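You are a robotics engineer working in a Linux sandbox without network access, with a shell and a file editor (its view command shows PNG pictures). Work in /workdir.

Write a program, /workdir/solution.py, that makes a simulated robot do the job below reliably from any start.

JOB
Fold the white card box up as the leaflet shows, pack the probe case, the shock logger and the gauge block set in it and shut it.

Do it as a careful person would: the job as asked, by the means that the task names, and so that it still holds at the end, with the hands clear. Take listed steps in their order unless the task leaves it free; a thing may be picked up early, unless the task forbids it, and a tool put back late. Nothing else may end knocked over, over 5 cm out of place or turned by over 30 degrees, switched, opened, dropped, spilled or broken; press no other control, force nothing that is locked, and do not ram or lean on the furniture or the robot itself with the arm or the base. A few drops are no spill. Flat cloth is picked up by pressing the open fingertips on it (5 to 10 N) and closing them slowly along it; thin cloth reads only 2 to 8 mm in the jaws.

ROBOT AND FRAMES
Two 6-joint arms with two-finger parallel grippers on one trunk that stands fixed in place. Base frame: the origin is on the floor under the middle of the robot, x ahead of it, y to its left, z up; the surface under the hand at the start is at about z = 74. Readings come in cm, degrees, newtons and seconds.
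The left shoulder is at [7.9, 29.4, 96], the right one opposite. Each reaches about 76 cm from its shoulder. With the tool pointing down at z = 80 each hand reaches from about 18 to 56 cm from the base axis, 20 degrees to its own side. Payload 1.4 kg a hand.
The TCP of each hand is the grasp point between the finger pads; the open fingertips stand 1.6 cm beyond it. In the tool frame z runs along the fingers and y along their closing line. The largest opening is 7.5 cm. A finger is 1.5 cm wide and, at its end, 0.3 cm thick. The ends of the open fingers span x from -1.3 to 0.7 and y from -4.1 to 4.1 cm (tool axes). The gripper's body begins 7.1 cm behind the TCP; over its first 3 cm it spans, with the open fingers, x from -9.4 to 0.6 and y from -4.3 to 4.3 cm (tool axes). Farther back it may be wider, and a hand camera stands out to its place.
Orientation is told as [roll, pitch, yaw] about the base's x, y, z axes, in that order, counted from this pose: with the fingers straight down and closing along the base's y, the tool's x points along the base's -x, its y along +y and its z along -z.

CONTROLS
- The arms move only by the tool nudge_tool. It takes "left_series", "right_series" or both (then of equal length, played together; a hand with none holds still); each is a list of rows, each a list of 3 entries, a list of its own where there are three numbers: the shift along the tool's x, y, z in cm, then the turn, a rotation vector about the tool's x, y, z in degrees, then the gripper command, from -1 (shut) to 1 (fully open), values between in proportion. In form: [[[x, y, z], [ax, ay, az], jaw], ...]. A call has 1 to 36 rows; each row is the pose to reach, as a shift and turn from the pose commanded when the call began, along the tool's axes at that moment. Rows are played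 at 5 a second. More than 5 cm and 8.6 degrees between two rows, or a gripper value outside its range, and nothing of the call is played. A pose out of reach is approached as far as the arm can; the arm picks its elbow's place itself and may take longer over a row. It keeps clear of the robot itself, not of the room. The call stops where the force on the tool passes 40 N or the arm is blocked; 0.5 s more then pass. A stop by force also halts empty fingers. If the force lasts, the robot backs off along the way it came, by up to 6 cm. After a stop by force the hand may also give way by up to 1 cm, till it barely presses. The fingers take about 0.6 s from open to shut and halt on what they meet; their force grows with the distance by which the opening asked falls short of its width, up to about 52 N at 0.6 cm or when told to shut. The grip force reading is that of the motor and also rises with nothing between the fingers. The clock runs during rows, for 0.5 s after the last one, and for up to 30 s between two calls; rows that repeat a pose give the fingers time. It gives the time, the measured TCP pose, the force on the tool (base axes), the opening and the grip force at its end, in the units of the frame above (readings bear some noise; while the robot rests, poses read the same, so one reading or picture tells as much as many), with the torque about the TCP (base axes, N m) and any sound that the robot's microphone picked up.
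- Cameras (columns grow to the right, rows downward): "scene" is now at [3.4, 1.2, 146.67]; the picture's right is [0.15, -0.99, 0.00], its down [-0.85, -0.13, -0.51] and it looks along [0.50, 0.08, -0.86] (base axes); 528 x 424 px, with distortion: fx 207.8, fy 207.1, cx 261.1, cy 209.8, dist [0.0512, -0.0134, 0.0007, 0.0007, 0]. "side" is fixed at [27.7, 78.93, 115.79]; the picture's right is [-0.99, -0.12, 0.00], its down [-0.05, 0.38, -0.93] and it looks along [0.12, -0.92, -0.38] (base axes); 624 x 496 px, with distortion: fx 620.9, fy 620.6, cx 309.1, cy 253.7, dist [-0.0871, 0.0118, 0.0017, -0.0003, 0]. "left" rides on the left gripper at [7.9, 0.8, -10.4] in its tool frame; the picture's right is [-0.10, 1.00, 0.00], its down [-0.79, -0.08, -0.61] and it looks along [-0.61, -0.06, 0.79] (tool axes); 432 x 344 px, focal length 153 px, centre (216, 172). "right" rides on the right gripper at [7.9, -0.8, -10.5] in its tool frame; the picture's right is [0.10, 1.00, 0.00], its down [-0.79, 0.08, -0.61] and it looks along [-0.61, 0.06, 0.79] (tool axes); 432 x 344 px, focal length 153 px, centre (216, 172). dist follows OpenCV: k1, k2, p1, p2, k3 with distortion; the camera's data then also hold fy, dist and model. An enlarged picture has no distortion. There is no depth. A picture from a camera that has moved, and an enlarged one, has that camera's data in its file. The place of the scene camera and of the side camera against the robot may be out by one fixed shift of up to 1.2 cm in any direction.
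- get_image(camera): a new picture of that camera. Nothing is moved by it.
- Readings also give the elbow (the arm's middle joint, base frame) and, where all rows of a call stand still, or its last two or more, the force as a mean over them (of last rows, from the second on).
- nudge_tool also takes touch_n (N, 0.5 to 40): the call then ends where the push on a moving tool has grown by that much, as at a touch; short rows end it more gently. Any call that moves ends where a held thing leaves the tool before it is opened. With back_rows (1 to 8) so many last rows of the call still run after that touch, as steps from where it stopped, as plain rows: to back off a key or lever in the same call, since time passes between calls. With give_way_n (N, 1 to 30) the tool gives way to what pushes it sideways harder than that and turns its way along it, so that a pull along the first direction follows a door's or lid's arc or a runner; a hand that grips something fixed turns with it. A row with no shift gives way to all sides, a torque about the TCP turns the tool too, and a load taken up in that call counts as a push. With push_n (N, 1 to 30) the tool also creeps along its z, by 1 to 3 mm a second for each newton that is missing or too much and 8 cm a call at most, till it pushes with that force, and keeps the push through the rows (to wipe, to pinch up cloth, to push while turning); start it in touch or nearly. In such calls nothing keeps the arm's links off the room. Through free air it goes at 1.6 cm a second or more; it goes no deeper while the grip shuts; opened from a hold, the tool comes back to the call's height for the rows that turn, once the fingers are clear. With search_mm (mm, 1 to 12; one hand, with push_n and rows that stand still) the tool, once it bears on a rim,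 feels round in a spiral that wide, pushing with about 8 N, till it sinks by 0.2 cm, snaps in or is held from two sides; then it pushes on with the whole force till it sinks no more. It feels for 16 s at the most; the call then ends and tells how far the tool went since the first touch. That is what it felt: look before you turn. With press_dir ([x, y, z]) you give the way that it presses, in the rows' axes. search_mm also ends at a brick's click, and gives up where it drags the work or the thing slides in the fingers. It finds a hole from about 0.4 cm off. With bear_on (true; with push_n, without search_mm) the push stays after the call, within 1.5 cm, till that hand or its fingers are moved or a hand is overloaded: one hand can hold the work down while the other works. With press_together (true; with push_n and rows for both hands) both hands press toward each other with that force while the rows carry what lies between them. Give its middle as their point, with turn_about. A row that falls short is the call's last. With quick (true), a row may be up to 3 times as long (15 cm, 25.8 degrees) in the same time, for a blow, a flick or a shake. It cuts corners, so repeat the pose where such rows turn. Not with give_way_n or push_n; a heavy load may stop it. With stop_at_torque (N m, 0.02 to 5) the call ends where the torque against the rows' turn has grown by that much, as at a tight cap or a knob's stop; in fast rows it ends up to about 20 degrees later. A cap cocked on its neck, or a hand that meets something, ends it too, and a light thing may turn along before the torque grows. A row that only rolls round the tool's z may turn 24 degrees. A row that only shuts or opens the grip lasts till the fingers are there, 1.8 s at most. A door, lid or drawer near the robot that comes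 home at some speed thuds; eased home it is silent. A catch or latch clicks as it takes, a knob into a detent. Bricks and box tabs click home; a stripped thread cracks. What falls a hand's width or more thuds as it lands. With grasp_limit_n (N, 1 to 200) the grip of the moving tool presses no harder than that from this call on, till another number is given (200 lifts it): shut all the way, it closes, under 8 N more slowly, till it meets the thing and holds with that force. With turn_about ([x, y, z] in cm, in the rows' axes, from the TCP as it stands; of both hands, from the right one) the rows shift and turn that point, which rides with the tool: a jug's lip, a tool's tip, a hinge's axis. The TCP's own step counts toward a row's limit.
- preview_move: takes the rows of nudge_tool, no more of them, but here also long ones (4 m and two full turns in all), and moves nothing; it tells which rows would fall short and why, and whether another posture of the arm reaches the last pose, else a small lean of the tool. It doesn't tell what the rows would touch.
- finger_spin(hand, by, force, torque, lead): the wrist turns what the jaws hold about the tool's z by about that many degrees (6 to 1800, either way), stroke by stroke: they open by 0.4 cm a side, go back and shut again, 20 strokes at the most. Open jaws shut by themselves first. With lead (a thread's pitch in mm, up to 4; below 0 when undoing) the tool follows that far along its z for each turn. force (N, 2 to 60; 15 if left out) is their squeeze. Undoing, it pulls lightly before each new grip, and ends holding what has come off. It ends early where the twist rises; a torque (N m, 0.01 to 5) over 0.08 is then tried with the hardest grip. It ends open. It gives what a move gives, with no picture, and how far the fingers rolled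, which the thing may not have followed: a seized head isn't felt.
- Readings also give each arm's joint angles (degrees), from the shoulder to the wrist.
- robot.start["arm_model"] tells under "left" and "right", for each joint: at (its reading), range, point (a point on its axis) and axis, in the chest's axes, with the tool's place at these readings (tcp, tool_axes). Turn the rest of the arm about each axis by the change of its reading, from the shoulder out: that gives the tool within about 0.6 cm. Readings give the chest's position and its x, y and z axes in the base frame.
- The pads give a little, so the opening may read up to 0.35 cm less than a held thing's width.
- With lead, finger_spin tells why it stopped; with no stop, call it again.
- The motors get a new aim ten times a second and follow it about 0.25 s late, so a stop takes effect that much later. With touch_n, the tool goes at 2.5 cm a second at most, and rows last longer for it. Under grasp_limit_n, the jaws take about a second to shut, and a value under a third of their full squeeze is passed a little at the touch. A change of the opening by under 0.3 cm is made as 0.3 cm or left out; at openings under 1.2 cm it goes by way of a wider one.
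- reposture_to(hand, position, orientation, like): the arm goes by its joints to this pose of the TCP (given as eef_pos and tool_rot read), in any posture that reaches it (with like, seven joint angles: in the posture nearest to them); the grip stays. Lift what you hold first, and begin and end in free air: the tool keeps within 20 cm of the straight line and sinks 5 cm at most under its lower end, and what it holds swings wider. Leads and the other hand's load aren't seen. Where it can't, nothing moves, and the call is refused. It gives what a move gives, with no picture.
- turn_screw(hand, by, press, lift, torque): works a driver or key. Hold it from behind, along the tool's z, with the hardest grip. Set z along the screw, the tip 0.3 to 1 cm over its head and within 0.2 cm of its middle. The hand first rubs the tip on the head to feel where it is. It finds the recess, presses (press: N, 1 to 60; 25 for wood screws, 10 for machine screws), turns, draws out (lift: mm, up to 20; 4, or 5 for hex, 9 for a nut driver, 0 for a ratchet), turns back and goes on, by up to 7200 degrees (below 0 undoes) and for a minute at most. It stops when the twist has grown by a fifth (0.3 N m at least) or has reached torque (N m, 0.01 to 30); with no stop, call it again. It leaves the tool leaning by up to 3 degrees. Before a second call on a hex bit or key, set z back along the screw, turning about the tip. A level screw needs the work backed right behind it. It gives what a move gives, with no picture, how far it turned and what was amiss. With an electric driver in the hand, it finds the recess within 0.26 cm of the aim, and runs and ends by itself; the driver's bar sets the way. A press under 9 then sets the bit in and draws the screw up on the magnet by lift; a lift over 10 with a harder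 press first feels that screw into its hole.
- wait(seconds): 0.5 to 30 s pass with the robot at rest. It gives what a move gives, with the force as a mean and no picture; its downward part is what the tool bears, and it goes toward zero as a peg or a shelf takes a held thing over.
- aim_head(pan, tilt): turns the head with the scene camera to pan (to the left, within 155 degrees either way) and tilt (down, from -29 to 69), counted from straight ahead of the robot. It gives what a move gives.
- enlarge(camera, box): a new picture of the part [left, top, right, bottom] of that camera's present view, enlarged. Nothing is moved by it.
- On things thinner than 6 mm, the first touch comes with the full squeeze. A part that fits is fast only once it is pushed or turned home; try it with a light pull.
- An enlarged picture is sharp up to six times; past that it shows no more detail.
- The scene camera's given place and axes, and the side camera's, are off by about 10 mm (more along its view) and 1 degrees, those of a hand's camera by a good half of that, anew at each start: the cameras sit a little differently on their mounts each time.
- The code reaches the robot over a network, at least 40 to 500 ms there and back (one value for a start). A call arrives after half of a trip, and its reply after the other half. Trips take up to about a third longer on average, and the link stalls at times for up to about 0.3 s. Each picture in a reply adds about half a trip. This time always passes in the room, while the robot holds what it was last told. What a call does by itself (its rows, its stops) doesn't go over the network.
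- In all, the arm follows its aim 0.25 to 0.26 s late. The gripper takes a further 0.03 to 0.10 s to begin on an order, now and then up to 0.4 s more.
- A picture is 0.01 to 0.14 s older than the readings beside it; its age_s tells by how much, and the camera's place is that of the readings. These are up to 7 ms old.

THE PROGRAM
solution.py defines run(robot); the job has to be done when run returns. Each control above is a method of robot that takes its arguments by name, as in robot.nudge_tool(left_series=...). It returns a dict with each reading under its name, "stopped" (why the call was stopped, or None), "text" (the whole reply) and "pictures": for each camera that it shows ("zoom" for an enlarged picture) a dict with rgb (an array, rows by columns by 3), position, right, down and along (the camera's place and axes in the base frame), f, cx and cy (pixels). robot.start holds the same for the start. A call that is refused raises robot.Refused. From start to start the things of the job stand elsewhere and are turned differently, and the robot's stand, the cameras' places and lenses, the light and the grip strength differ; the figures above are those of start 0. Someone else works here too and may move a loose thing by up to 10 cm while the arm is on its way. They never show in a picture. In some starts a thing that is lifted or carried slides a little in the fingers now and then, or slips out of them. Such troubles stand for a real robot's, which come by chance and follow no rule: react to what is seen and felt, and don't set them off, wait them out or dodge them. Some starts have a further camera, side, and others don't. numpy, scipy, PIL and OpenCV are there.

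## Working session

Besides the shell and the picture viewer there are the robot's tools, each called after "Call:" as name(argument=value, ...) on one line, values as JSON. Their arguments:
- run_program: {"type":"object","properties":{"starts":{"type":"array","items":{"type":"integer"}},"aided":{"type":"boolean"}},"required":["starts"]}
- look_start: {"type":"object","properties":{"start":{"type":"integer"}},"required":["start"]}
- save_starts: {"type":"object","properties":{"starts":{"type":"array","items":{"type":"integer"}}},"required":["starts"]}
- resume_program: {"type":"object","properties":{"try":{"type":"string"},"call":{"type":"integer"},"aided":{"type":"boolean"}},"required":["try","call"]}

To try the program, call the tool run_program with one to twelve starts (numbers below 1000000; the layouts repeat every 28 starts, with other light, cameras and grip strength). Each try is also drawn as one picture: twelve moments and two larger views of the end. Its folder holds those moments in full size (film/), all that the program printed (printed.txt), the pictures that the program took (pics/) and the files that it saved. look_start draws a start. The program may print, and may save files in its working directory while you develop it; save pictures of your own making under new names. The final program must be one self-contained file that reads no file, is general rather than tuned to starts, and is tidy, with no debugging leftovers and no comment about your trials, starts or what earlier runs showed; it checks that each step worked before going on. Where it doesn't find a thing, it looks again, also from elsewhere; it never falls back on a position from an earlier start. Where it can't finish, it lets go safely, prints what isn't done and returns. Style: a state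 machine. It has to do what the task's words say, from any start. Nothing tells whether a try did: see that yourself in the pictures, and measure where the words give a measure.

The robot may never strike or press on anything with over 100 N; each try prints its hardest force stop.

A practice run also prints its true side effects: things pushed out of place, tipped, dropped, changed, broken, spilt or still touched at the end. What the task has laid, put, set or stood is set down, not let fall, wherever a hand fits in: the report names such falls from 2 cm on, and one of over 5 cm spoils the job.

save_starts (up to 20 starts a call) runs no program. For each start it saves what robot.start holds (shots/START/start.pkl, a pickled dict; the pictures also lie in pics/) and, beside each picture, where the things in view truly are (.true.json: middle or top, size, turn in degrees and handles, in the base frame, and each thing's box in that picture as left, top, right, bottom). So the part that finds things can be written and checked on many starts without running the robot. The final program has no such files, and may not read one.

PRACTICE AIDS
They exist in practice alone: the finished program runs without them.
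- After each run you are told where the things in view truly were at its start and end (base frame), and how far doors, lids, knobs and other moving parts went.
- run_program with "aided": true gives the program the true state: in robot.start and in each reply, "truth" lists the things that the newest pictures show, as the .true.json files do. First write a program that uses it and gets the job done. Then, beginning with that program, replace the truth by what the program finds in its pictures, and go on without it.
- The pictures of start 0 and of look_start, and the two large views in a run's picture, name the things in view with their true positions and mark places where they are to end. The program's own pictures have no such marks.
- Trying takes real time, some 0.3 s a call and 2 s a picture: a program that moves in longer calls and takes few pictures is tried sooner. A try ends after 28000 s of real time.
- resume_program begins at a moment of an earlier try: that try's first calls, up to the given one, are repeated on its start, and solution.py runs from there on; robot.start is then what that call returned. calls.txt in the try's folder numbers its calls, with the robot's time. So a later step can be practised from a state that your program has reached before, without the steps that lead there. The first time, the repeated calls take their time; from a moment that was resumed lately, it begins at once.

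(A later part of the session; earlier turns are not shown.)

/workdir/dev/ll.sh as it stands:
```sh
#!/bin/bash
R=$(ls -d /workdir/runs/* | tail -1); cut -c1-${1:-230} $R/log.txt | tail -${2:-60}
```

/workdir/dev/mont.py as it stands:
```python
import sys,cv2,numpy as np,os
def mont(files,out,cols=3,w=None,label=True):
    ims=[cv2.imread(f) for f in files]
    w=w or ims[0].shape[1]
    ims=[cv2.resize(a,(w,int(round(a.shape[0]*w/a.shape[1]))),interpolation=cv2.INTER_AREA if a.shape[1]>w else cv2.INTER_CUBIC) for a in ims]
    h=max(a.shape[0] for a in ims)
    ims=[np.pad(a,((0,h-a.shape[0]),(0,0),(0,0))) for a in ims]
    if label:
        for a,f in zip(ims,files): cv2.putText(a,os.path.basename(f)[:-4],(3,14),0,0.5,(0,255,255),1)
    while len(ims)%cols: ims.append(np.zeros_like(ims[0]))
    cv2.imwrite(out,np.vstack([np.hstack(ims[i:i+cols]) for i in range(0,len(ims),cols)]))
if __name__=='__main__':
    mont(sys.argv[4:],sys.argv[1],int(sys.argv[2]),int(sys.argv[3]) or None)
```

```bash
cd /workdir && cat src/c_vision.py
```

```text
# ---------------------------------------------------------------- pictures

class View:
    """One pinhole picture. `card` is high on white card and near zero on wood and cut edges."""

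    def __init__(self, picture):
        self.rgb = np.asarray(picture["rgb"]).astype(np.float32)
        self.f, self.centre = picture["f"], vec(picture["cx"], picture["cy"]) - 0.5
        u, _, v = np.linalg.svd(np.array([picture["right"], picture["down"], picture["along"]]).T)
        self.reported = rigid(u @ v, picture["position"])
        smooth = cv2.GaussianBlur(self.rgb, (0, 0), 0.5)
        self.light = smooth.mean(axis=2)
        self.card = smooth[..., 2] - 0.4 * smooth[..., 0]
        self.usable = np.zeros(self.light.shape, np.uint8)
        self.usable[3:-3, 3:-3] = 1
        self.panels = list(PANELS)

    def project(self, camera, points):
        """Pixels and depths of points given in the frame that `camera` is given in."""
        local = (np.asarray(points, float) - camera[:3, 3]) @ camera[:3, :3]
        depth = np.maximum(local[..., 2], 1e-3)
        return self.centre + self.f * local[..., :2] / depth[..., None], local[..., 2]

    def rays(self, camera, pixels):
        flat = (np.asarray(pixels, float) - self.centre) / self.f
        return np.concatenate([flat, np.ones(flat.shape[:-1] + (1,))], axis=-1) @ camera[:3, :3].T

    def hide(self, camera, hull):
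        """Mark the picture of a convex body as unusable."""
        pixels, depth = self.project(camera, hull)
        if np.all(depth > 0.5):
            outline = cv2.convexHull(np.clip(pixels, -4000, 4000).round().astype(np.int32))
            cv2.fillConvexPoly(self.usable, outline, 0)
            cv2.polylines(self.usable, [outline], True, 0, 5)

    @staticmethod
    def sample(image, pixels):
        pixels = pixels.astype(np.float32)
        return cv2.remap(image, pixels[..., 0], pixels[..., 1], cv2.INTER_LINEAR, borderValue=0)


def hand_hulls(opening):
    """Convex bodies (tool frame) that cover the fingers and the gripper's body."""
    hulls = [np.array([(x, y, z) for x, z in ((-0.5, -5.6), (-9.6, -4.2), (-9.6, -9), (-1.5, -9))
                       for y in (-6.5, 6.5)])]
    for s in (1, -1):
        sections = ((0.7, 1.7, 0.35), (-0.6, 1.7, 0.35), (0.7, -5.6, 2.5), (-9.4, -4.2, 1.0), (-6, -5.6, 2.5))
        hulls.append(np.array([(x, s * (opening / 2 + t), z) for x, z, thick in sections for t in (0, thick)]))
    return hulls


class Edges:
    """The card's outlines as one picture should show them, matched across each edge."""

    STEP = 2 / 3
    HALF = 6
    SAMPLES = edge_samples(0.55)

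    def __init__(self, view, camera, angles, reach, only):
        chosen = np.isin(self.SAMPLES[0], only)
        names, points, ways = (a[chosen] for a in self.SAMPLES)
        poses = panel_poses(angles)
        for name in set(names):
            own, pose = names == name, poses[name]
            points[own, 2] = CARD * (apply(inverse(pose), camera[:3, 3])[2] > CARD / 2)
            points[own], ways[own] = apply(pose, points[own]), ways[own] @ pose[:3, :3].T
        pixels, depth = view.project(camera, points)
        along = view.project(camera, points + 0.1 * ways)[0] - pixels
        length = np.linalg.norm(along, axis=1)
        normals = np.c_[along[:, 1], -along[:, 0]] / np.maximum(length, 1e-9)[:, None]
        across = self.STEP * np.arange(-self.HALF, self.HALF + 1)
        strips = pixels[:, None] + across[:, None] * normals[:, None]
        keep = np.flatnonzero((depth > 2) & (length > 0.12) & view.sample(view.usable, strips).all(axis=1))
        met, white = cast(poses, camera[:3, 3], view.rays(camera, strips[keep]).reshape(-1, 3))
        met, white = met.reshape(-1, len(across)), white.reshape(-1, len(across))
        middle = slice(self.HALF - 1, self.HALF + 2)
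        seen = (met[:, self.HALF] > depth[keep] - 0.5) & (white[:, middle].std(axis=1) > 0)
        seen &= np.isfinite(white).all(axis=1)
        keep, pattern = keep[seen], white[seen].astype(np.float32)
        self.names, self.points, self.pixels = names[keep], points[keep], pixels[keep]
        self.normals, self.depth = normals[keep], depth[keep]
        self.weights = np.minimum(1.0, length[keep] * 4)
        self.reach = int(reach / self.STEP)
        self.scores = np.zeros((len(keep), 2 * self.reach + 1), np.float32)
        if len(keep):
            self.polarity = pattern[:, :3].mean(axis=1) - pattern[:, -3:].mean(axis=1)
            self.match(view, cv2.GaussianBlur(pattern, (7, 1), 1.2, borderType=cv2.BORDER_REPLICATE))

    def match(self, view, pattern):
        """Score from 0 to 1 of each edge point for each shift along its normal."""
        across = self.STEP * np.arange(-self.HALF - self.reach, self.HALF + self.reach + 1)
        strips = self.pixels[:, None] + across[:, None] * self.normals[:, None]

        def windows(image):
            return np.lib.stride_tricks.sliding_window_view(view.sample(image, strips), pattern.shape[1], axis=1)

        card = windows(view.card)
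        pattern = pattern - pattern.mean(axis=1, keepdims=True)
        size = np.linalg.norm(pattern, axis=1, keepdims=True)
        response = np.einsum("nsk,nk->ns", card, pattern / size)
        likeness = response / (card.std(axis=2) * np.sqrt(pattern.shape[1]) + 2.0)
        contrast = response / size / (windows(view.light).max(axis=2) + 10.0)
        self.response = response
        self.scores = (np.clip(likeness, 0, 1) ** 2 * np.clip((contrast - 0.04) / 0.1, 0, 1)
                       * windows(view.usable).all(axis=2))

    def best(self, spread):
        """The likeliest shift (pixels) of each point within about `spread`, and its score."""
        shifts = self.STEP * np.arange(-self.reach, self.reach + 1)
        rows = np.arange(len(self.scores))
        k = np.clip((self.scores * np.exp(-0.5 * (shifts / spread) ** 2)).argmax(axis=1), 2, len(shifts) - 3)
        k += np.argmax([self.response[rows, k + d] for d in (-1, 0, 1)], axis=0) - 1
        a, b, c = (self.response[rows, k + d] for d in (-1, 0, 1))
        fine = np.clip(0.5 * (c - a) / np.maximum(2 * b - a - c, 1e-6), -1, 1)
        return shifts[k] + self.STEP * fine, self.scores[rows, k]

    def agreement(self):
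        """Score of each point where the model has it."""
        return self.scores[:, self.reach - 1:self.reach + 2].max(axis=1)


class Estimate:
    """Kalman estimate of the box's place, its crease angles and the errors of arms and head camera."""

    BOX = np.arange(3)
    ANGLE = {name: 3 + i for i, name in enumerate(HINGES)}
    ERROR = {"left": np.arange(17, 23), "right": np.arange(23, 29), "scene": np.arange(29, 35)}
    BLOOM = 35
    JOINT_ERROR = vec(0.7, 1.0, 1.0, 2.5, 2.5, 2.5)

    def __init__(self, table):
        self.table = table
        self.mean = np.zeros(36)
        self.cov = np.diag(np.r_[[20.0] * 3, [0.3] * 14, self.JOINT_ERROR, self.JOINT_ERROR,
                                 [1.0] * 3, [1.0] * 3, 0.3] ** 2)
        self.slack = np.zeros(3)
        self.random = np.random.default_rng(0)

    def box(self, mean=None):
        x, y, yaw = (self.mean if mean is None else mean)[self.BOX]
        return planar(x, y, self.table, yaw)

    def angles(self, mean=None):
        return {name: (self.mean if mean is None else mean)[i] for name, i in self.ANGLE.items()}

    def loosen(self, indices, spread):
        self.cov[indices, indices] += np.square(spread)

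    def expect(self, name, angle, spread):
        i = self.ANGLE[name]
        self.mean[i], self.cov[i, :], self.cov[:, i] = angle, 0, 0
        self.cov[i, i] = spread ** 2

    def edges(self, view, mean, reach, only=None):
        camera = view.locate(mean[self.ERROR[view.source]])[0]
        return Edges(view, inverse(self.box(mean)) @ camera, self.angles(mean), reach, only or view.panels)

    def jacobian(self, view, mean, edges):
        """Pixels that each edge point moves along its normal for a unit of each unknown."""
        camera, twists = view.locate(mean[self.ERROR[view.source]])
        box, degree = self.box(mean), np.pi / 180
        points = apply(box, edges.points)
        flat = (edges.pixels - view.centre) / view.f
        pull = np.c_[edges.normals, -np.sum(edges.normals * flat, axis=1)] @ camera[:3, :3].T
        pull *= (view.f / edges.depth)[:, None]
        wrench = np.c_[pull, np.cross(points, pull)]
        jac = np.zeros((len(points), len(mean)))
        jac[:, :2] = pull[:, :2]
        jac[:, 2] = wrench @ twist(box[:3, 3], UP) * degree
        poses = panel_poses(self.angles(mean))
        for name, i in self.ANGLE.items():
            point, axis = crease(name)
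            pose = box @ poses[name]
            rides = np.isin(edges.names, riders(name))
            jac[rides, i] = wrench[rides] @ twist(apply(pose, point), pose[:3, :3] @ axis) * degree
        jac[:, self.ERROR[view.source]] = -wrench @ twists.T
        jac[:, self.BLOOM] = edges.polarity
        return jac

    def search(self, view, mean, cov, reach=24):
        """Coarse fit: draw states from the prior and keep narrowing on those that score best."""
        edges = self.edges(view, mean, reach)
        if len(edges.names) < 20:
            return mean
        values, vectors = np.linalg.eigh(cov)
        root = vectors * np.sqrt(np.maximum(values, 0))
        jac = self.jacobian(view, mean, edges) @ root / edges.STEP
        _, strength, ways = np.linalg.svd(jac, full_matrices=False)
        ways = ways[strength > 0.7 * np.sqrt(len(jac))]
        if not len(ways):
            return mean
        jac, rows = (jac @ ways.T).astype(np.float32), np.arange(len(jac))
        centre, shape = np.zeros(len(ways)), np.eye(len(ways))
        for blur in (5.0, 4.0, 3.0, 2.0, 1.5):
            scores = cv2.GaussianBlur(edges.scores, (31, 1), blur, borderType=cv2.BORDER_CONSTANT)
            scores[:, [0, -1]] = 0
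            draws = centre + self.random.standard_normal((800, len(ways))) @ shape.T
            index = np.clip(draws.astype(np.float32) @ jac.T + edges.reach + 0.5, 0, 2 * edges.reach)
            total = scores[rows, index.astype(int)] @ edges.weights - 0.25 * np.sum(draws ** 2, axis=1)
            elite = draws[np.argsort(-total)[:30]]
            centre = elite.mean(axis=0)
            shape = np.linalg.cholesky(0.9 * np.cov(elite.T).reshape(shape.shape) + 0.1 * shape @ shape.T)
        return mean + root @ ways.T @ centre

    def refine(self, view, mean, prior, cov, spreads=(6.0, 3.0, 1.5, 1.0)):
        """Robust least squares from `mean` on. Gives the state, its covariance and the last edges."""
        information = np.linalg.inv(cov)
        for spread in spreads:
            edges = self.edges(view, mean, 2 * spread + 2)
            if len(edges.names) < 20:
                return prior, cov, edges
            jac = self.jacobian(view, mean, edges)
            shifts, scores = edges.best(spread * 1.5)
            step = np.zeros(len(mean))
            for _ in range(5):
                weights = 0.5 * edges.weights * scores / (1 + ((shifts - jac @ step) / (0.6 * spread)) ** 2) ** 2
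                normal = information + jac.T @ (weights[:, None] * jac)
                step = np.linalg.solve(normal, jac.T @ (weights * shifts) + information @ (prior - mean))
            mean = mean + step
        return mean, np.linalg.inv(normal), edges

    def scan(self, view, mean, name, low, high):
        """The angle of one crease, between two bounds, at which its panels match the picture best."""
        trial, best = mean.copy(), (-np.inf, mean[self.ANGLE[name]])
        for angle in np.arange(low, high + 0.1, 3.0):
            trial[self.ANGLE[name]] = angle
            edges = self.edges(view, trial, 2, riders(name))
            best = max(best, (np.sum(edges.weights * (edges.agreement() - 0.3)), angle))
        return best[1]

    def widened(self, factor):
        cov = self.cov.copy()
        cov[self.BOX, self.BOX] += (factor * self.slack) ** 2
        return cov

    def place(self, view):
        """Fit the view's panels; where the box may have slid, try other places until one fits."""
        around = [(np.cos(a), np.sin(a)) for a in np.arange(8) * np.pi / 4]
        offsets = [(0, 0)] + [(r * x, r * y) for r in (2.5, 5.0) for x, y in around if self.slack[0] > 0.4]
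        best = (-np.inf, 0.0, self.mean)
        for offset in offsets:
            mean = self.mean.copy()
            mean[:2] += self.slack[:2] * offset
            mean, _, edges = self.refine(view, self.search(view, mean, self.widened(1)), self.mean, self.widened(3))
            share, amount = merit(edges)
            if share * amount > best[0]:
                best = (share * amount, share, mean)
            if best[1] > 0.8 and best[0] > 50:
                break
        return best[2]

    def update(self, view, unknown):
        """Take in a picture, if the blank can be fitted to it. Gives the merit of the fit."""
        view.panels = [name for name in PANELS if not set(lineage(name)) & set(unknown)]
        mean = self.place(view)
        for name, bounds in unknown.items():
            mean[self.ANGLE[name]] = self.scan(view, mean, name, *bounds)
            self.expect(name, mean[self.ANGLE[name]], 6.0)
        view.panels = list(PANELS)
        mean, cov, edges = self.refine(view, mean, self.mean, self.widened(3), (1.5, 1.0))
        share, amount = merit(edges)
        if share > 0.5:
            self.mean, self.cov, self.slack = mean, cov, np.zeros(3)
        return share, amount


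def twist(point, axis):
    """Motion of a unit turn (one radian) about an axis through a point."""
    return np.r_[np.cross(point, axis), axis]


def merit(edges):
    """Share of the expected edges that the picture bears out, and their amount."""
    found = np.sum(edges.weights * (edges.agreement() > 0.35))
    return found / (np.sum(edges.weights) + 5.0), found


def finger_apex(opening, s):
    """The corner of a fingertip (tool frame) that stands out in the hand's own camera."""
    return vec(0.5, s * (opening / 2 + 0.12), 1.6)


def find_apex(view, mount, opening, s):
    """Pixel of the end of one dark finger against a lighter ground, or None."""
    apex = finger_apex(opening, s)
    (guess, behind), depth = view.project(mount, [apex, apex + vec(-0.5, s * 0.12, -1.0)])
    forward = unit(guess - behind)
    scale = view.f / depth[0]
    a, b = np.meshgrid(np.arange(-1.3, 1.3, 0.02), np.arange(-1.6, 1.4, 0.02))
    pixels = guess + scale * (b[..., None] * forward + a[..., None] * vec(forward[1], -forward[0]))
    patch = view.sample(view.light, pixels)
    dark, ground = np.percentile(patch[:25], 10), np.percentile(patch[-50:], 30)
    if ground < 1.6 * dark + 10:
        return None
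    _, labels = cv2.connectedComponents((patch < (dark + ground) / 2 + 3).astype(np.uint8))
    sizes = np.bincount(labels[:10].ravel(), minlength=2)
    rows, columns = np.nonzero(labels == 1 + sizes[1:].argmax())
    if len(rows) < 300 or rows.max() > len(patch) - 5:
        return None
    end = rows >= rows.max() - 6
    return pixels[rows.max(), int(round(columns[end].mean()))]


def mount_shift(sightings):
    """Shift of a hand camera in the tool frame that brings the fingertips to where they are seen."""
    rows, sides = [], []
    for view, mount, apex, pixel in sightings:
        ray = unit(view.rays(mount, pixel))
        rows.append(np.eye(3) - np.outer(ray, ray))
        sides.append(rows[-1] @ (apex - mount[:3, 3]))
    rows, sides = np.vstack(rows + [0.05 * np.eye(3)]), np.concatenate(sides + [np.zeros(3)])
    shift = np.linalg.lstsq(rows, sides, rcond=None)[0]
    return shift, np.abs(rows @ shift - sides)[:-3].max()
```

```bash
cd /workdir && cat src/d_rig.py
```

```text
# ---------------------------------------------------------------- the robot

HANDS = ("left", "right")
OTHER = {"left": "right", "right": "left"}
TABLE = 74.0
OPEN = 7.5
TIP = vec(0, 0, 1.6)
WRIST_HULL = np.array([(x, y, z) for x in (-8, 0) for y in (-4, 4) for z in (-9, -24)])
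GIVE = vec(0.75, 0.75, 0.72, 4.0, 4.0, 4.0)  # degrees that each soft joint yields to 1 N m


class Trouble(Exception):
    """A step did not work."""


class Arm:
    """What is known of one arm: its kinematics, its last command and its camera's mount."""

    def __init__(self, name, start):
        self.name = name
        chest = rigid(np.array(start["chest axes"]).T, start["chest position"])
        self.chain = Chain(start["arm_model"][name], chest)
        self.mount_shift = np.zeros(3)
        self.note(start)
        self.command, self.asked = self.pose, self.opening
        self.seen_at = self.q

    def note(self, reply):
        self.pose = from_reading(reply[self.name + "_eef_pos"], reply[self.name + "_tool_rot"])
        rough = np.array(reply[self.name + "_joint angles"])[Chain.JOINTS]
        self.q = self.chain.solve(self.pose, rough, limited=False)[0]
        self.opening = reply[self.name + "_gripper_width"]
        self.grip = reply[self.name + "_finger_force"]
        self.force = np.array(reply.get(self.name + "_mean force", reply[self.name + "_wrist_force"]))


class Rig:
    """Moves the hands in the box's frame and keeps the estimate up to date from their cameras."""

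    def __init__(self, robot):
        self.robot = robot
        self.arms = {hand: Arm(hand, robot.start) for hand in HANDS}
        self.estimate = Estimate(TABLE)

    def note(self, reply):
        if "left_eef_pos" in reply:
            for arm in self.arms.values():
                arm.note(reply)
        return reply

    def box(self):
        return self.estimate.box()

    def angle(self, name):
        return self.estimate.angles()[name]

    def error(self, hand):
        return self.estimate.mean[Estimate.ERROR[hand]]

    def tool(self, hand):
        """True pose of a tool in the base frame."""
        arm = self.arms[hand]
        return arm.chain.forward(arm.q + self.error(hand))[0]

    def local(self, hand):
        return inverse(self.box()) @ self.tool(hand)

    # -- seeing

    def hand_view(self, hand, picture):
        arm, view = self.arms[hand], View(picture)
        view.source = hand
        view.mount = rigid(None, arm.mount_shift) @ inverse(arm.pose) @ view.reported
        for hull in hand_hulls(arm.opening):
            view.hide(view.mount, hull)
        q = arm.q

        def locate(error):
            tool, points, axes = arm.chain.forward(q + error)
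            return tool @ view.mount, np.radians([twist(p, a) for p, a in zip(points, axes)])

        view.locate = locate
        return view

    def picture(self, hand):
        return self.hand_view(hand, self.note(self.robot.get_image(camera=hand))["pictures"][hand])

    def calibrate(self, hand):
        """Find where a hand's camera sits from the fingertips in its own picture."""
        arm, sightings = self.arms[hand], []
        view = self.hand_view(hand, self.robot.enlarge(camera=hand, box=[136, 96, 296, 224])["pictures"]["zoom"])
        for s in (1, -1):
            pixel = find_apex(view, view.mount, arm.opening, s)
            if pixel is None:
                return False
            sightings.append((view, view.mount, finger_apex(arm.opening, s), pixel))
        shift, misfit = mount_shift(sightings)
        arm.mount_shift = arm.mount_shift + shift
        return misfit < 0.08

    def look(self, hand, unknown=None):
        """Fit the blank to a new picture. `unknown` gives bounds for creases that may be anywhere."""
        estimate, arm = self.estimate, self.arms[hand]
        view = self.picture(hand)
        other = self.arms[OTHER[hand]]
        for hull in hand_hulls(other.opening) + [WRIST_HULL]:
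            view.hide(self.tool(hand) @ view.mount, apply(self.tool(other.name), hull))
        travel = np.abs(arm.q - arm.seen_at).max()
        estimate.loosen(Estimate.ERROR[hand], Estimate.JOINT_ERROR * min(0.3, 0.08 + travel / 200))
        arm.seen_at = arm.q
        return estimate.update(view, unknown or {})

    def disturb(self, shift, turn):
        """The box may have slid by about so much."""
        self.estimate.slack = np.hypot(self.estimate.slack, [shift, shift, turn])

    # -- moving

    def order(self, hand, pose, force=None, point=TIP):
        """The pose to command for a true pose (base frame) at which `point` pushes with `force`."""
        arm = self.arms[hand]
        q, miss = arm.chain.solve(pose, arm.q, limited=False)
        if miss > 0.5:
            raise Trouble("the %s hand cannot reach %s" % (hand, pose[:3, 3].round()))
        _, points, axes = arm.chain.forward(q)
        if force is not None:
            q = q + GIVE * (np.cross(axes, apply(pose, point) - points) @ force) / 100
        return arm.chain.forward(q - self.error(hand))[0]

    def play(self, rows, **options):
        """Play rows of (commanded pose, opening) for one or both hands. True if all were reached."""
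        count = max(len(series) for series in rows.values())
        rows = {hand: series + series[-1:] * (count - len(series)) for hand, series in rows.items()}
        for first in range(0, count, 36):
            arguments = {}
            for hand, series in rows.items():
                back = inverse(self.arms[hand].command)
                arguments[hand + "_series"] = [
                    [(back @ pose)[:3, 3].tolist(), rotvec((back @ pose)[:3, :3]).tolist(),
                     float(np.clip(2 * opening / OPEN - 1, -1, 1))] for pose, opening in series[first:first + 36]]
            reply = self.note(self.robot.nudge_tool(**arguments, **options))
            reached = not reply["stopped"] and "out of reach" not in reply["text"]
            for hand, series in rows.items():
                arm = self.arms[hand]
                pose, arm.asked = series[first:first + 36][-1]
                arm.command = pose if reached else arm.pose
            if not reached:
                return False
        return True

    def rows(self, hand, waypoints, step):
        """Short rows along straight lines through (commanded pose, opening) waypoints."""
        arm, series = self.arms[hand], []
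        last, width = arm.command, arm.asked
        for pose, opening in waypoints:
            opening = width if opening is None else opening
            distance, angle = gap(last, pose)
            count = int(max(1, np.ceil(distance / step), np.ceil(angle / min(8.0, 4 * step))))
            series += [(blend(last, pose, k / count), width + (opening - width) * k / count)
                       for k in range(1, count + 1)]
            last, width = pose, opening
        return series

    def move(self, hand, stops, step=3.0, **options):
        """Move through stops of (true pose in the box frame, opening[, force, point that pushes])."""
        return self.move_both({hand: stops}, step, **options)

    def move_both(self, stops, step=3.0, **options):
        box, rows = self.box(), {}
        for hand, series in stops.items():
            waypoints = [(self.order(hand, box @ pose, *([box[:3, :3] @ load[0], *load[1:]] if load else [])), opening)
                         for pose, opening, *load in series]
            rows[hand] = self.rows(hand, waypoints, step)
        return self.play(rows, **options)

    def work(self, hand, stops, limit, push=(0, 0, 0), tolerance=0.3, step=0.8):
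        """Bring a point of the tool to each stop (pose, opening, point) against what resists it.

        The push that makes up for the arm's give is carried on from stop to stop. Gives the last
        push and miss."""
        arm, push = self.arms[hand], np.array(push, float)
        for pose, opening, point in stops:
            for _ in range(4):
                self.move(hand, [(pose, opening, push, point)], step)
                tool, points, axes = arm.chain.forward(arm.q)
                miss = apply(pose, point) - apply(self.local(hand), point)
                if np.linalg.norm(miss) < tolerance:
                    break
                levers = np.cross(axes, apply(tool, point) - points) @ self.box()[:3, :3]
                more = push + np.linalg.solve(levers.T @ (np.radians(GIVE)[:, None] * levers) / 100, miss)
                more *= min(1.0, limit / np.linalg.norm(more))
                DBG('work', 'miss %s push %s' % (miss.round(1), push.round(1)))
                if np.linalg.norm(more - push) < 0.5:
                    break
                push = more
        return push, np.linalg.norm(miss)

    def trim(self, hand):
        """In free air the arm rests close to its command: take that for the command."""
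        arm = self.arms[hand]
        lag = arm.chain.solve(arm.command, arm.q, limited=False)[0] - arm.q
        arm.command = arm.chain.forward(arm.q + np.clip(lag, -0.2, 0.2))[0]

    def reaches(self, hand, poses, margin=4.0):
        """Whether an arm can take these poses (box frame) with its joints off their ends."""
        chain, q = self.arms[hand].chain, self.arms[hand].q
        for pose in poses:
            q, miss = chain.solve(self.box() @ pose, q)
            if miss > 0.2 or np.abs(q[:, None] - chain.limits).min() < margin:
                return False
        return True


def aim(tip, z, x, point=TIP):
    """Tool pose with `point` at `tip`, the fingers along z and the camera toward x."""
    z = unit(z)
    x = unit(np.asarray(x, float) - z * (z @ x))
    turn = np.array([x, np.cross(z, x), z]).T
    return rigid(turn, np.asarray(tip, float) - turn @ point)
```

```bash
cd /workdir && cat src/e_fold.py; cat dev/x.py; cat /tmp/e.py; cat dev/build.sh dev/l2.sh dev/last.sh
```

```text
# ---------------------------------------------------------------- raising a flap that lies flat

class Straddle:
    """One fingertip pins the card inside a crease while the other works on the flap beyond it."""

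    PRESS = 18.0

    def __init__(self, rig, hand, name, along, width, camera_side, pitch=0.0, room=5.2):
        self.rig, self.hand, self.name, self.width, self.room = rig, hand, name, width, room
        self.out = vec(*PANELS[name][2], 0)
        self.across = np.asarray(camera_side, float)
        self.origin = crease(name)[0] * (1, 1, 0) + along * np.abs(self.across)
        self.outer = np.sign(np.cross(-UP, self.across) @ self.out)
        self.pitch = pitch

    def pose(self, inset, height, roll, opening):
        tip = self.origin - inset * self.out + (height + 0.2 * sind(max(roll, 0)) + 0.55 * sind(abs(self.pitch))) * UP
        down = sind(roll) * self.out - cosd(roll) * UP
        return aim(tip, cosd(self.pitch) * down - sind(self.pitch) * self.across, self.across,
                   vec(0, -self.outer * opening / 2, 1.6))

    def pinned(self, inset, roll, opening, jaw, share=0.0):
        """A stop that presses the inner tip down; `share` of the load goes to the outer one."""
        point = vec(0, self.outer * opening * (share - 0.5), 1.6)
        return self.pose(inset, CARD, roll, opening), jaw, -self.PRESS * UP, point

    def inset(self):
        tip = vec(0, -self.outer * self.rig.arms[self.hand].opening / 2, 1.6)
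        return (self.origin - apply(self.rig.local(self.hand), tip)) @ self.out

    def angle(self):
        """How steeply the flap stands, from its crease to its edge."""
        poses = panel_poses(self.rig.estimate.angles())
        last = "inner" if self.name == "top" else self.name
        edge = apply(inverse(poses[PANELS[self.name][0]]) @ poses[last],
                     self.origin + self.width * self.out + CARD / 2 * UP) - self.origin
        return max(np.degrees(np.arctan2(edge[2] - CARD / 2, edge @ self.out)), 0.0)

    def hover(self, bounds=None):
        self.rig.move(self.hand, [(self.pose(min(6.0, self.room), 7.5, 0, OPEN), OPEN)], grasp_limit_n=200)
        if bounds and self.name == "top":
            self.rig.estimate.expect("inner", self.rig.angle("inner"), 12.0)
        self.rig.look(self.hand, bounds and {self.name: bounds})

    def approach(self, inset, height, roll):
        self.rig.move(self.hand, [(self.pose(inset, height + lift, roll, OPEN), OPEN) for lift in (2.0, 0.0)], 2.0)
        self.rig.trim(self.hand)
        self.rig.look(self.hand)

    def stroke(self):
        """Straddle the flap, squeeze it and roll about the inner tip, once."""
        rig, hand, arm = self.rig, self.hand, self.rig.arms[self.hand]
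        angle = self.angle()
        flat = angle < 4
        reach = self.width * cosd(angle)
        inset = min(4.4, self.room, OPEN - reach - (0.7 if flat else 1.1))
        start = -2.3 if angle < 20 else 0.0
        end, squeeze = (25.0, 18.0) if flat else (38.0, 11.0)
        self.approach(inset, 0.8 + self.width * sind(angle), start)
        down = self.pinned(inset, start, OPEN, OPEN, 0.25 * flat)
        rig.move(hand, [(self.pose(inset, CARD, start, OPEN), OPEN), down], 0.8)
        inset = self.inset()
        span = inset + reach
        stops = [(down[0], 0, *down[2:]), self.pinned(inset, start, span, 0, 0.25 * flat)]
        for roll in np.linspace(start, end, int((end - start) / 7.5) + 2)[1:]:
            stops.append(self.pinned(inset, roll, span - 1.5 * (roll / 38) ** 2, 0))
        whole = rig.move(hand, stops + stops[-1:], 3.0, grasp_limit_n=squeeze)
        DBG(self, 'held')
        if whole and angle > 18 and arm.opening > 1:
            inset = self.inset()
            rig.move(hand, [self.pinned(inset, end, opening, 0) for opening in (3.5, 2.5) + (1.5,) * 5],
                     3.0, grasp_limit_n=30)
            DBG(self, 'pinched')
        inset, opening = self.inset(), arm.opening
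        rig.move(hand, [(self.pose(inset, 0.6, end, opening), opening)] * 2
                 + [(self.pose(inset, 0.9, end, OPEN), OPEN)] * 3
                 + [(self.pose(inset + 1.5, 5.0, end * 0.7, OPEN), OPEN)], 3.0)
        rig.disturb(1.0, 3.0)

    def overbend(self, final=135.0):
        """Push a flap that stands steeply over to its stop, so that it springs back to nearly upright."""
        rig, hand = self.rig, self.hand
        radius, angle = 0.65 * self.width, self.angle()
        landing = min(self.room - 0.6, OPEN - self.width * cosd(angle) - 1.1)
        self.approach(landing, 0.8 + self.width, 0)
        rig.move(hand, [(self.pose(landing, 1.5, 8, OPEN), OPEN), (self.pose(self.room, CARD, 12, OPEN), OPEN),
                        self.pinned(self.room, 12, OPEN, OPEN)], 1.0, grasp_limit_n=200)
        inset = self.inset()

        def bent(angle, push, pin):
            way = vec(inset + radius * cosd(angle) + 0.15 * sind(angle), radius * sind(angle) - 0.15 * cosd(angle) - 0.15)
            opening, roll = np.linalg.norm(way), np.degrees(np.arctan2(way[1], way[0]))
            point = vec(0, self.outer * opening * (push / (push + pin) - 0.5), 1.6)
            return self.pose(inset, CARD, roll, opening), opening, -(push + pin) * UP, point

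        stops = [self.pinned(inset, 18, inset + 1.6, inset + 1.6),
                 bent(95, 0, 16), bent(108, 1, 15), bent(122, 2, 14), bent(135, 4, 12)]
        rig.move(hand, stops, 0.7)
        DBG(self, '135')
        opening = max(inset - radius * cosd(180 - final) - 0.2, 1.0)
        stops = [(self.pose(inset, CARD, roll, opening), opening, -14 * UP, vec(0, self.outer * opening / 2, 1.6))
                 for roll in (25, 15)]
        rig.move(hand, stops, 0.5)
        DBG(self, 'crushed')
        rig.move(hand, [stops[-1][:2]] + [(self.pose(inset, 0.9, 30, OPEN), OPEN)] * 2
                 + [(self.pose(inset + 1, 5, 20, OPEN), OPEN)], 1.0)
        rig.disturb(1.0, 3.0)

    def fold(self, goal, final=135.0):
        self.hover()
        for _ in range(9):
            if self.angle() >= goal:
                return
            if self.angle() < 48:
                self.stroke()
            else:
                self.overbend(final)
            self.hover((0, 111))
        raise Trouble("the %s does not rise" % self.name)


# ---------------------------------------------------------------- two hands

def leaning(tip, azimuth, lean, camera, point=TIP):
    """Tool pose whose body leans toward `azimuth`, with its camera toward the azimuth `camera`."""
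    turn = rot(vec(-sind(azimuth), cosd(azimuth), 0), lean)
    return aim(tip, turn @ -UP, turn @ vec(cosd(camera), sind(camera), 0), point)


def raised(pose, height):
    return rigid(None, height * UP) @ pose


def bearing(rig, hand, point):
    """Azimuth (box frame) and distance from a point of the box to an arm's base."""
    way = apply(inverse(rig.box()), rig.arms[hand].chain.points[0]) - point
    return np.degrees(np.arctan2(way[1], way[0])), np.hypot(way[0], way[1])


def drag(rig, hand, goal):
    """Slide the blank to a pose on the table with both fingertips pressed on its floor."""
    for _ in range(4):
        shift, turn = gap(rig.box(), goal)
        if shift < 1.2 and turn < 3:
            return
        camera = bearing(rig, hand, np.zeros(3))[0]
        spot = leaning(vec(0, 0, CARD), camera, 0, camera)
        rig.move(hand, [(raised(spot, 7), OPEN), (raised(spot, 2), OPEN)], grasp_limit_n=200)
        rig.trim(hand)
        rig.look(hand)
        step = inverse(rig.box()) @ goal
        pull = 4 * unit(step[:3, 3] + 1e-6) * min(1.0, shift / 2)
        stops = [(blend(np.eye(4), step, share) @ spot, OPEN, pull - 12 * UP) for share in (0.25, 0.5, 0.75, 1)]
        rig.move(hand, [(spot, OPEN), (spot, OPEN, -12 * UP)] + stops
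                 + [(step @ spot, OPEN, -4 * UP), (raised(step @ spot, 1), OPEN), (raised(step @ spot, 7), OPEN)], 1.2)
        rig.estimate.mean[Estimate.BOX] = goal[0, 3], goal[1, 3], np.degrees(np.arctan2(goal[1, 0], goal[0, 0]))
        rig.disturb(1.5, 5)
        rig.look(hand)


def hold(rig, hand, pose, force=12.0):
    """Press shut fingers on the card."""
    rig.move(hand, [(raised(pose, 7), 0), (raised(pose, 1.5), 0)], grasp_limit_n=200)
    rig.trim(hand)
    rig.look(hand)
    rig.move(hand, [(pose, 0), (pose, 0, -force * UP)], 0.8)


def blade_contact(turn, direction, dip):
    """The point of the shut fingers, from their tip, that leads in a direction, up to a height above it."""
    t = np.linspace(0, 4, 17)
    edges = [np.c_[x, s * y, -t] for x, y in ((0.6 + 0 * t, 0.27 + 0.155 * t), (-0.55 - 0.93 * t, 0.3 + 0 * t))
             for s in (1, -1)]
    points = np.vstack(edges) @ turn.T
    points = points[points[:, 2] <= dip]
    lead = points @ direction
    weights = np.exp((lead - lead.max()) / 0.15)
    middle = weights @ points / weights.sum()
    return middle + direction * (lead.max() - middle @ direction)


def fold_ear(rig, hand, name, attitude):
    """Sweep an ear of a standing side inward to its stop with the shut fingers."""
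    end, side = np.sign(PANELS[name][1][0]), 1 if name.endswith("+") else -1

    def pose(angle, clearance=0.0):
        ear = panel_poses({**rig.estimate.angles(), name: angle})[name]
        inward, upward = ear[:3, 2], side * ear[:3, 1]
        contact = blade_contact(attitude[:3, :3], inward, 2.2)
        spot = apply(ear, vec(end * (EAR_X + 4.5), side * (FLOOR_Y + 1.9 + max(contact @ upward, 0)), -clearance))
        return rigid(None, spot - contact) @ attitude

    first = rig.angle(name)
    rig.move(hand, [(raised(pose(first, 1.2), 6), 0), (raised(pose(first, 1.2), 4), 0)], grasp_limit_n=200)
    rig.trim(hand)
    rig.look(hand)
    sweep = [(pose(angle), 0) for angle in np.arange(135, first, -12)[::-1]]
    rig.move(hand, [(pose(first, 1.2), 0)] + sweep + [(pose(135, -0.9), 0)] * 2, 1.2)
    DBG(None, name)
    rig.move(hand, [(pose(115), 0), (pose(95), 0), (raised(pose(80), 1), 0), (raised(pose(75), 7), 0)], 1.5)
    rig.disturb(0.3, 1)
    rig.look(hand, {name: (-3, 110)})


def across_front(spot, lean, pitch, point):
    """Tool pose that closes across the front wall, with `point` at a spot (x, z) of its section."""
    turn = rot((0, 1, 0), lean) @ rot((-1, 0, 0), pitch)
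    return aim(vec(spot[0], 1.0, spot[1]), turn @ -UP, turn @ vec(0, 1, 0), point)


def break_front(rig, hand):
    """Take the standing inner wall and carry it inward, which folds the front wall's crease."""
    def holding(front, slant, pitch, back=0.0):
        angles = rig.estimate.angles()
        opened = slant - front - angles["top"] - angles["inner"]
        inner = panel_poses({**angles, "front": front, "inner": angles["inner"] + opened})["inner"]
        return across_front(apply(inner, vec(INNER_X + 2.3 + back, 0, CARD / 2))[[0, 2]], 90 - slant, pitch, TIP)

    def slant():
        return sum(rig.angle(name) for name in ("front", "top", "inner"))

    pitch = next(p for p in (10, 20, 30, 40) if p == 40 or rig.reaches(hand, [holding(65, 118, p)]))
    rig.move(hand, [(holding(rig.angle("front"), slant(), pitch, back), 4.0) for back in (9, 4)], grasp_limit_n=200)
    rig.trim(hand)
    rig.look(hand)
    first, start = rig.angle("front"), slant()
    rig.move(hand, [(holding(first, start, pitch), 4.0)], 1.0)
    rig.move(hand, [(holding(first, start, pitch), 0)], grasp_limit_n=25)
    DBG(None, 'gripped p%d' % pitch)
    path = [(first + (65 - first) * k / 5, start + (118 - start) * k / 5) for k in range(1, 6)]
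    rig.move(hand, [(holding(f, s, pitch), 0, 2.5 * vec(-sind(f), 0, cosd(f))) for f, s in path], 0.8)
    DBG(None, 'carried')
    back = (32, 32 + start - first)
    rig.move(hand, [(holding(*back, pitch), 0)], 0.8)
    rig.move(hand, [(holding(*back, pitch), 4.0)] * 2 + [(holding(*back, pitch, 6), 4.0)], 1.5, grasp_limit_n=200)
    rig.disturb(0.3, 1)
    rig.look(hand, {"front": (0, 60)})


def roll_front(rig, hand, pitch=12.0):
    """Raise the front wall, roll its inner wall over the ears and squeeze the tabs home."""
    def behind(front, radius):
        return apply(turn_about(*crease("front"), front), vec(FLOOR_X + radius, 0, 0))[[0, 2]]

    def pushing(front, radius, lean, opening):
        tip = vec(0, opening / 2, 1.6)
        return across_front(behind(front, radius), lean, pitch, tip), opening, tip

    def pressing(front, hook, radius):
        bent = min(hook - 15, 110)
        inner = panel_poses({**rig.estimate.angles(), "front": front, "top": hook - bent, "inner": bent})["inner"]
        way = apply(inner, vec(INNER_X + 2.7, 0, 0))[[0, 2]] - behind(front, radius)
        return pushing(front, radius, np.degrees(np.arctan2(way[1], -way[0])), np.linalg.norm(way))[:2] + (TIP,)

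    first = rig.angle("front")
    below = pushing(first - 10, 4.6, 45, OPEN)[0]
    rig.move(hand, [(rigid(None, shift) @ below, OPEN) for shift in ((6, 0, 9), (4, 0, 3))], grasp_limit_n=200)
    rig.trim(hand)
    rig.look(hand)
    rig.move(hand, [(rigid(None, (2.5, 0, 0)) @ below, OPEN), (below, OPEN)], 0.8)
    push, _ = rig.work(hand, [pushing(front, 4.3, 55, OPEN) for front in (42, 58, 72, 86)], 8.0)
    DBG(None, 'raised')
    SAVE('raised', push)
    push, _ = rig.work(hand, [pushing(86, 4.3, 62, OPEN), pushing(86, 4.3, 62, 4.0)], 8.0, push)
    DBG(None, 'above')
    for a in ((86, 75, 4.1), (85, 95, 3.8), (83, 110, 3.4), (83, 125, 3.0), (84, 140, 2.8), (86, 155, 2.6),
              (88, 168, 2.5), (90, 180, 2.3)):
        stop = pressing(*a)
        push, _ = rig.work(hand, [stop], 8.0, push)
        DBG(None, 'h%d %s' % (a[1], apply(stop[0], vec(0, -stop[1] / 2, 1.6)).round(1)))
    end = stop[0]
    rig.move(hand, [(end, 0, -4 * UP)] * 4, 0.5)
    DBG(None, 'shut')
    SAVE('shut')
    rig.move(hand, [(end, 3)] * 2 + [(across_front((9, 9), 12, pitch, TIP), 3)], 1.5)
    DBG(None, 'free')


# ---- experiment helpers
import pickle, base64, zlib
np.set_printoptions(precision=2,suppress=True,linewidth=200)
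LOG=open('log.txt','w')
def say(*a): print(*a,file=LOG); LOG.flush()
SHORT={'right side':'side+','left side':'side-','right front ear':'front ear+','left front ear':'front ear-','right back ear':'back ear+','left back ear':'back ear-','front wall':'front','wall top':'top','inner wall':'inner','back wall':'back','lid':'lid','lid flap':'flap','right lid wing':'wing+','left lid wing':'wing-'}
ABB={'side+':'s+','side-':'s-','front ear+':'fe+','front ear-':'fe-','back ear+':'be+','back ear-':'be-','front':'F','top':'T','inner':'I','back':'B','lid':'L','flap':'fl','wing+':'w+','wing-':'w-'}
class Spy:
    def __init__(s,robot): s.rb=robot; s.start=robot.start; s.Refused=robot.Refused; s.T={}; s.t=0; s.n=0; s.fresh=set(); s.see(robot.start); s.pics={}
    def see(s,r):
        if r.get('truth'): s.fresh=set()
        for t in r.get('truth') or []:
            n=t['name'].replace('white card box ',''); s.T[SHORT.get(n,n)]=t; s.fresh.add(SHORT.get(n,n))
        s.t=r.get('t',s.t)
    def __getattr__(s,n):
        def f(**k):
            r=getattr(s.rb,n)(**k); s.n+=1; s.see(r); s.pics.update(r.get('pictures') or {})
            m=[l for l in r.get('text','').split('\n') if not l.startswith(('t:','left_','right_','chest','head pan','taken','stops so far','left joints allow','right joints allow','truth')) and 'times; it has' not in l and 'as much as was asked' not in l and l.strip()]
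            if m: say('   >>',' / '.join(m)[:200])
            return r
        return f
def ang(g,names=None):
    T=g.robot.T; A=g.estimate.angles(); x,y,yaw=g.estimate.mean[:3]
    if 'white card box' not in T: return 'box %.1f %.1f y%d | '%(x,y,yaw)+' '.join('%s=%d'%(ABB[n],round(A[n])) for n in (names or HINGES) if abs(A[n])>1.5)
    b=T['white card box']
    return 'box %.1f %.1f y%d t%d (%+.1f %+.1f %+d)| '%(*b['centre'][:2],b['yaw']%360-90,b['tilt'],x-b['centre'][0],y-b['centre'][1],round(wrap(yaw-b['yaw']+90)))+' '.join('%s=%d%s%s'%(ABB[n],round(T[n]['now']),'' if n in g.robot.fresh else '?','(%d)'%round(A[n]) if abs(A[n]-T[n]['now'])>3 else '') for n in (names or HINGES) if n in T and (abs(T[n]['now'])>2.5 or abs(A[n])>3))
def zoom(g,P,size=9,cam='side'):
    rb=g.robot
    if cam not in rb.pics: rb.get_image(camera=cam)
    v=View(rb.pics[cam]); c,d=v.project(v.reported,apply(g.box(),P)); w=size*v.f/d; H,W=v.light.shape
    rb.enlarge(camera=cam,box=[int(max(0,c[0]-w)),int(max(0,c[1]-w*.8)),int(min(W,c[0]+w)),int(min(H,c[1]+w*.8))])
def from_truth(g,box=True):
    T=g.robot.T; b=T['white card box']; E=g.estimate
    if box: E.mean[:3]=b['centre'][0],b['centre'][1],b['yaw']%360-90; E.cov[:3,:]=0; E.cov[:,:3]=0; E.cov[:3,:3]=np.diag([.01,.01,.2])
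    for n in HINGES:
        if n in g.robot.fresh: E.expect(n,T[n]['now'],0.5)
_look=Rig.look
def look(g,hand,*a,**k):
    r=_look(g,hand,*a,**k); say('%d #%d look %s m%.2f/%d'%(g.robot.t,g.robot.n,hand[0],*r),ang(g)); return r
Rig.look=look
def tbox(g):
    b=g.robot.T.get('white card box')
    return planar(*b['centre'][:2],74,b['yaw']-90) if b else g.box()
def hand(g,h):
    a=g.arms[h]; L=inverse(tbox(g))@g.tool(h); return '%s tips %s %s w%.1f g%.0f F%s'%(h[0],*(np.round(apply(L,vec(0,k*a.opening/2,1.6)),1) for k in (1,-1)),a.opening,a.grip,np.round(a.force@g.box()[:3,:3]).astype(int))
def peek(g,tag,P=None,size=9,hands=HANDS,cam='side'):
    if P is not None: zoom(g,P,size,cam)
    else: g.robot.get_image(camera=cam)
    say('%d #%d %s'%(g.robot.t,g.robot.n,tag),*(hand(g,h) for h in hands),ang(g).split('|')[1])
def save(g,tag,extra=None):
    d=dict(arms={h:{k:v for k,v in a.__dict__.items() if k!='chain'} for h,a in g.arms.items()},slack=g.estimate.slack,mean=g.estimate.mean,cov=g.estimate.cov,start=g.robot.start0,n=g.robot.n,T=g.robot.T,extra=extra)
    open('ck_%s.b64'%tag,'wb').write(base64.b64encode(zlib.compress(pickle.dumps(d)))); say('== checkpoint',tag,'call',g.robot.n)
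def begin(robot):
    rb=Spy(robot); rb.extra=None
    if CK:
        d=pickle.loads(zlib.decompress(base64.b64decode(CK))); rb.start=d['start']; rb.start0=d['start']; g=Rig(rb); rb.n=d['n']; rb.T=d['T']; rb.extra=d['extra']
        for h,a in g.arms.items(): a.__dict__.update(d['arms'][h])
        g.estimate.mean,g.estimate.cov=d['mean'],d['cov']; g.estimate.slack=d['slack']; return g
    rb.start0={k:v for k,v in robot.start.items() if k not in('pictures','truth','text')}
    return Rig(rb)
def DBG(*a): pass
CHEAT=False
def look(g,hand,*a,**k):
    r=_look(g,hand,*a,**k); say('%d #%d look %s m%.2f/%d'%(g.robot.t,g.robot.n,hand[0],*r),ang(g))
    if CHEAT: from_truth(g,False)
    return r
Rig.look=look
def allcheat(g):
    for n in HINGES:
        if n in g.robot.T: g.estimate.expect(n,g.robot.T[n]['now'],1.0)
def SAVE(t): pass
MV=open('moves.txt','w')
_play=Rig.play
def play(g,rows,**o):
    q0={h:g.arms[h].q.copy() for h in rows}; r=_play(g,rows,**o)
    for h,series in rows.items():
        a=g.arms[h]; qs=[a.chain.solve(p,a.q,limited=False)[0] for p,_ in series[-4:]]
        print(h,int(r),len(series),*np.round(np.r_[q0[h],qs[0],qs[-1],a.q,a.force],3),file=MV); MV.flush()
    return r
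Rig.play=play
def run(robot):
    global DBG,CHEAT,SAVE
    g=begin(robot); rb=g.robot; CHEAT=True; allcheat(g); SAVE=lambda t,x=None: save(g,t,x)
    DBG=lambda s,t: say('      ',t) if s=='work' else peek(g,t,vec(9,0,3),11,['left'])
    roll_front(g,'left')
    save(g,'front')
#!/bin/bash
# usage: build.sh [run_number tag]
cd /workdir
cat src/[a-x]_*.py dev/x.py /tmp/e.py > solution.py
if [ -n "$1" ]; then R=$(ls -d runs/$1* | head -1); echo "CK='$(cat $R/ck_$2.b64)'" >> solution.py; echo $R $(grep "== checkpoint $2 " $R/log.txt); else echo "CK=None" >> solution.py; fi
python3 -m py_compile solution.py
#!/bin/bash
/workdir/dev/ll.sh ${1:-190} 400 | awk '!/look/ || p!~/look/ {print} {p=$0}' | tail -${2:-60}
#!/bin/bash
# usage: last.sh cols width pattern [every]
R=$(ls -d /workdir/runs/* | tail -1); cd $R/pics
F=$(ls *${3:-zoom}*.png | grep -v '^000' | awk -v e=${4:-1} 'NR%e==0 || e==1' | tail -${5:-24})
python3 /workdir/dev/mont.py /tmp/a.png $1 $2 $F
```

```bash
cd /workdir && ls runs | tail -5; dev/l2.sh 200 60; dev/last.sh 4 400 zoom 1 12
```

```text
042_start0
043_start0
043_start5
044_start0
045_start0
386 #196 look l m0.66/156 box 41.3 -16.9 y89 t0 (+0.3 -0.2 +0)| F=25 T=24 I=43 s+=75 fe+=77 s-=72 fe-=71
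       miss [-0.4 -0.2  0.9] push [0. 0. 0.]
       miss [-0.3 -0.2  0.5] push [0.9 0.8 2.6]
       miss [-0.1 -0.2  0.3] push [1.2 1.1 3.9]
       miss [-0.7 -0.3  0.7] push [1.2 1.1 3.9]
       miss [-0.4 -0.3  0.4] push [-0.4  0.8  4.3]
       miss [-0.3 -0.2  0.3] push [-1.5  0.3  4.1]
       miss [-0.2 -0.2  0.1] push [-2.4 -0.2  4. ]
       miss [ 0.   0.3 -0.4] push [-3.5 -0.8  3.3]
       miss [ 0.5  0.7 -0.9] push [-4.3 -0.9  2.2]
       miss [ 0.5  0.6 -0.9] push [-3.3  0.   1.6]
       miss [ 0.5  0.4 -0.8] push [-2.4  0.7  0.8]
405 #212 raised l tips [7.9 0.3 5.2] [ 3.8  0.5 11.5] w7.5 g0 F[ 2 -1  2]  F=91(25) T=20(24) I=39(43) s+=74 fe+=99(77) s-=72 fe-=101(71)
== checkpoint raised call 212
       miss [ 0.4  0.4 -0.7] push [-1.7  1.  -0.1]
       miss [ 0.3  0.4 -0.7] push [-0.9  1.4 -0.8]
       miss [-0.6 -1.   1.5] push [-0.5  1.7 -1.6]
       miss [-0.7 -1.   1.5] push [-0.4  1.2  0.8]
       miss [-1.4 -1.2  1.8] push [-0.7  0.5  3.1]
       miss [-1.4 -1.2  1.8] push [-5.5 -1.6  3.4]
       miss [-1.3 -1.1  1.8] push [-7.1 -2.5  2.7]
415 #220 above l tips [10.2  1.6  2.4] [7.8 1.4 6.3] w4.6 g44 F[10  3  0]  F=41(25) T=-13(24) I=120(43) s+=74 fe+=77 s-=73 fe-=76(71)
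       miss [-0.5 -0.9  1. ] push [-7.1 -2.5  2.7]
       miss [-0.6 -0.9  1. ] push [-6.6 -3.1  3.3]
       miss [-0.6 -0.8  1.1] push [-6.2 -3.5  3.7]
       miss [-0.6 -0.8  1. ] push [-5.9 -3.7  4. ]
421 #225 h75 [5.9 1.  6.7] l tips [9.7 1.6 3.1] [6.4 1.5 5.9] w4.3 g50 F[ 6  4 -6]  F=54(25) T=-17(24) I=128(43) s+=79(75) fe+=100(77) s-=78(72) fe-=101(71)
       miss [-0.2 -0.8 -0.1] push [-5.9 -3.7  4. ]
       miss [-0.3 -0.7  0. ] push [-6.3 -4.6  1.7]
       miss [-0.4 -0.6  0.3] push [-6.3 -4.9 -0. ]
426 #229 h95 [5.8 1.  5.9] l tips [9.7 1.5 3.4] [6.1 1.4 5.7] w4.3 g49 F[ 3  2 -1]  F=59(25) T=-14(24) I=126(43) s+=82(75) fe+=110(77) s-=81(72) fe-=111(71)
       miss [-0.1 -0.6  0.2] push [-6.3 -4.9 -0. ]
       miss [-0.2 -0.4  0.1] push [-6.  -5.3 -0.5]
       miss [-0.3 -0.4  0.2] push [-5.9 -5.3 -1. ]
429 #233 h110 [6.  1.  5.2] l tips [9.8 1.3 3. ] [6.1 1.2 5.3] w4.3 g48 F[7 7 2]  F=61(25) T=-13(24) I=126(43) s+=83(75) fe+=112(77) s-=82(72) fe-=113(71)
       miss [-0.  -0.5 -0.3] push [-5.9 -5.3 -1. ]
       miss [-0.1 -0.5 -0.2] push [-5.5 -5.3 -2.4]
       miss [-0.2 -0.4 -0.2] push [-5.3 -5.  -3.3]
       miss [-0.1 -0.5 -0.2] push [-5.1 -4.7 -3.9]
434 #238 h125 [6.2 1.  4.6] l tips [9.7 1.3 3. ] [6.  1.3 5.2] w4.3 g48 F[3 3 5]  F=61(25) T=-11(24) I=125(43) s+=84(75) fe+=114(77) s-=84(72) fe-=115(71)
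       miss [ 0.2 -0.5 -0.5] push [-4.9 -4.5 -4.4]
       miss [ 0.2 -0.5 -0.5] push [-4.3 -4.5 -5. ]
       miss [ 0.1 -0.5 -0.5] push [-3.9 -4.5 -5.4]
438 #242 h140 [6.3 1.  3.9] l tips [9.6 1.3 3. ] [5.7 1.3 4.8] w4.3 g47 F[6 7 7]  F=67(25) T=-9(24) I=124(43) s+=88(75) fe+=121(77) s-=88(72) fe-=122(71)
       miss [ 0.7 -0.5 -0.8] push [-3.9 -4.5 -5.4]
       miss [ 0.5 -0.3 -0.8] push [-2.9 -4.5 -5.9]
       miss [ 0.5 -0.3 -0.8] push [-2.4 -4.3 -6.3]
442 #246 h155 [6.6 1.  3.3] l tips [9.4 1.5 3.1] [5.3 1.4 4.5] w4.3 g48 F[8 8 8]  F=72(25) T=-8(24) I=122(43) s+=92(75) fe+=128(77) s-=92(72) fe-=128(71)
       miss [ 0.9 -0.2 -1.2] push [-2.4 -4.3 -6.3]
       miss [ 0.8 -0.2 -0.9] push [-1.5 -4.  -6.8]
       miss [ 0.8 -0.  -0.9] push [-0.7 -3.9 -7. ]
       miss [ 0.7 -0.  -0.8] push [-0.1 -3.6 -7.1]
448 #251 h168 [7.  1.  2.9] l tips [9.5 1.6 3.1] [5.1 1.5 4. ] w4.5 g52 F[7 6 8]  F=72(25) T=-2(24) I=117(43) s+=92(75) fe+=128(77) s-=92(72) fe-=129(71)
       miss [ 0.8  0.1 -1.1] push [-0.1 -3.6 -7.1]
       miss [ 0.8  0.  -1. ] push [ 0.2 -3.2 -7.3]
450 #254 h180 [7.4 1.  2.6] l tips [9.5 1.5 3. ] [5.2 1.4 4. ] w4.5 g52 F[ 7  8 10]  F=72(25) T=-2(24) I=117(43) s+=92(75) fe+=128(77) s-=92(72) fe-=129(71)
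453 #256 shut l tips [9.3 1.7 3.1] [4.9 1.7 4.1] w4.5 g52 F[4 1 5]  F=73(25) T=-2(24) I=117(43) s+=92(75) fe+=128(77) s-=92(72) fe-=129(71)
== checkpoint shut call 256
456 #258 free l tips [9.5 1.5 5.7] [5.1 1.4 6.7] w4.5 g52 F[-7 -4 -9]  F=65(25) T=-2(24) I=118(43) L=4(0) s+=88(75) fe+=116(77) s-=88(72) fe-=116(71)
== checkpoint front call 258
```

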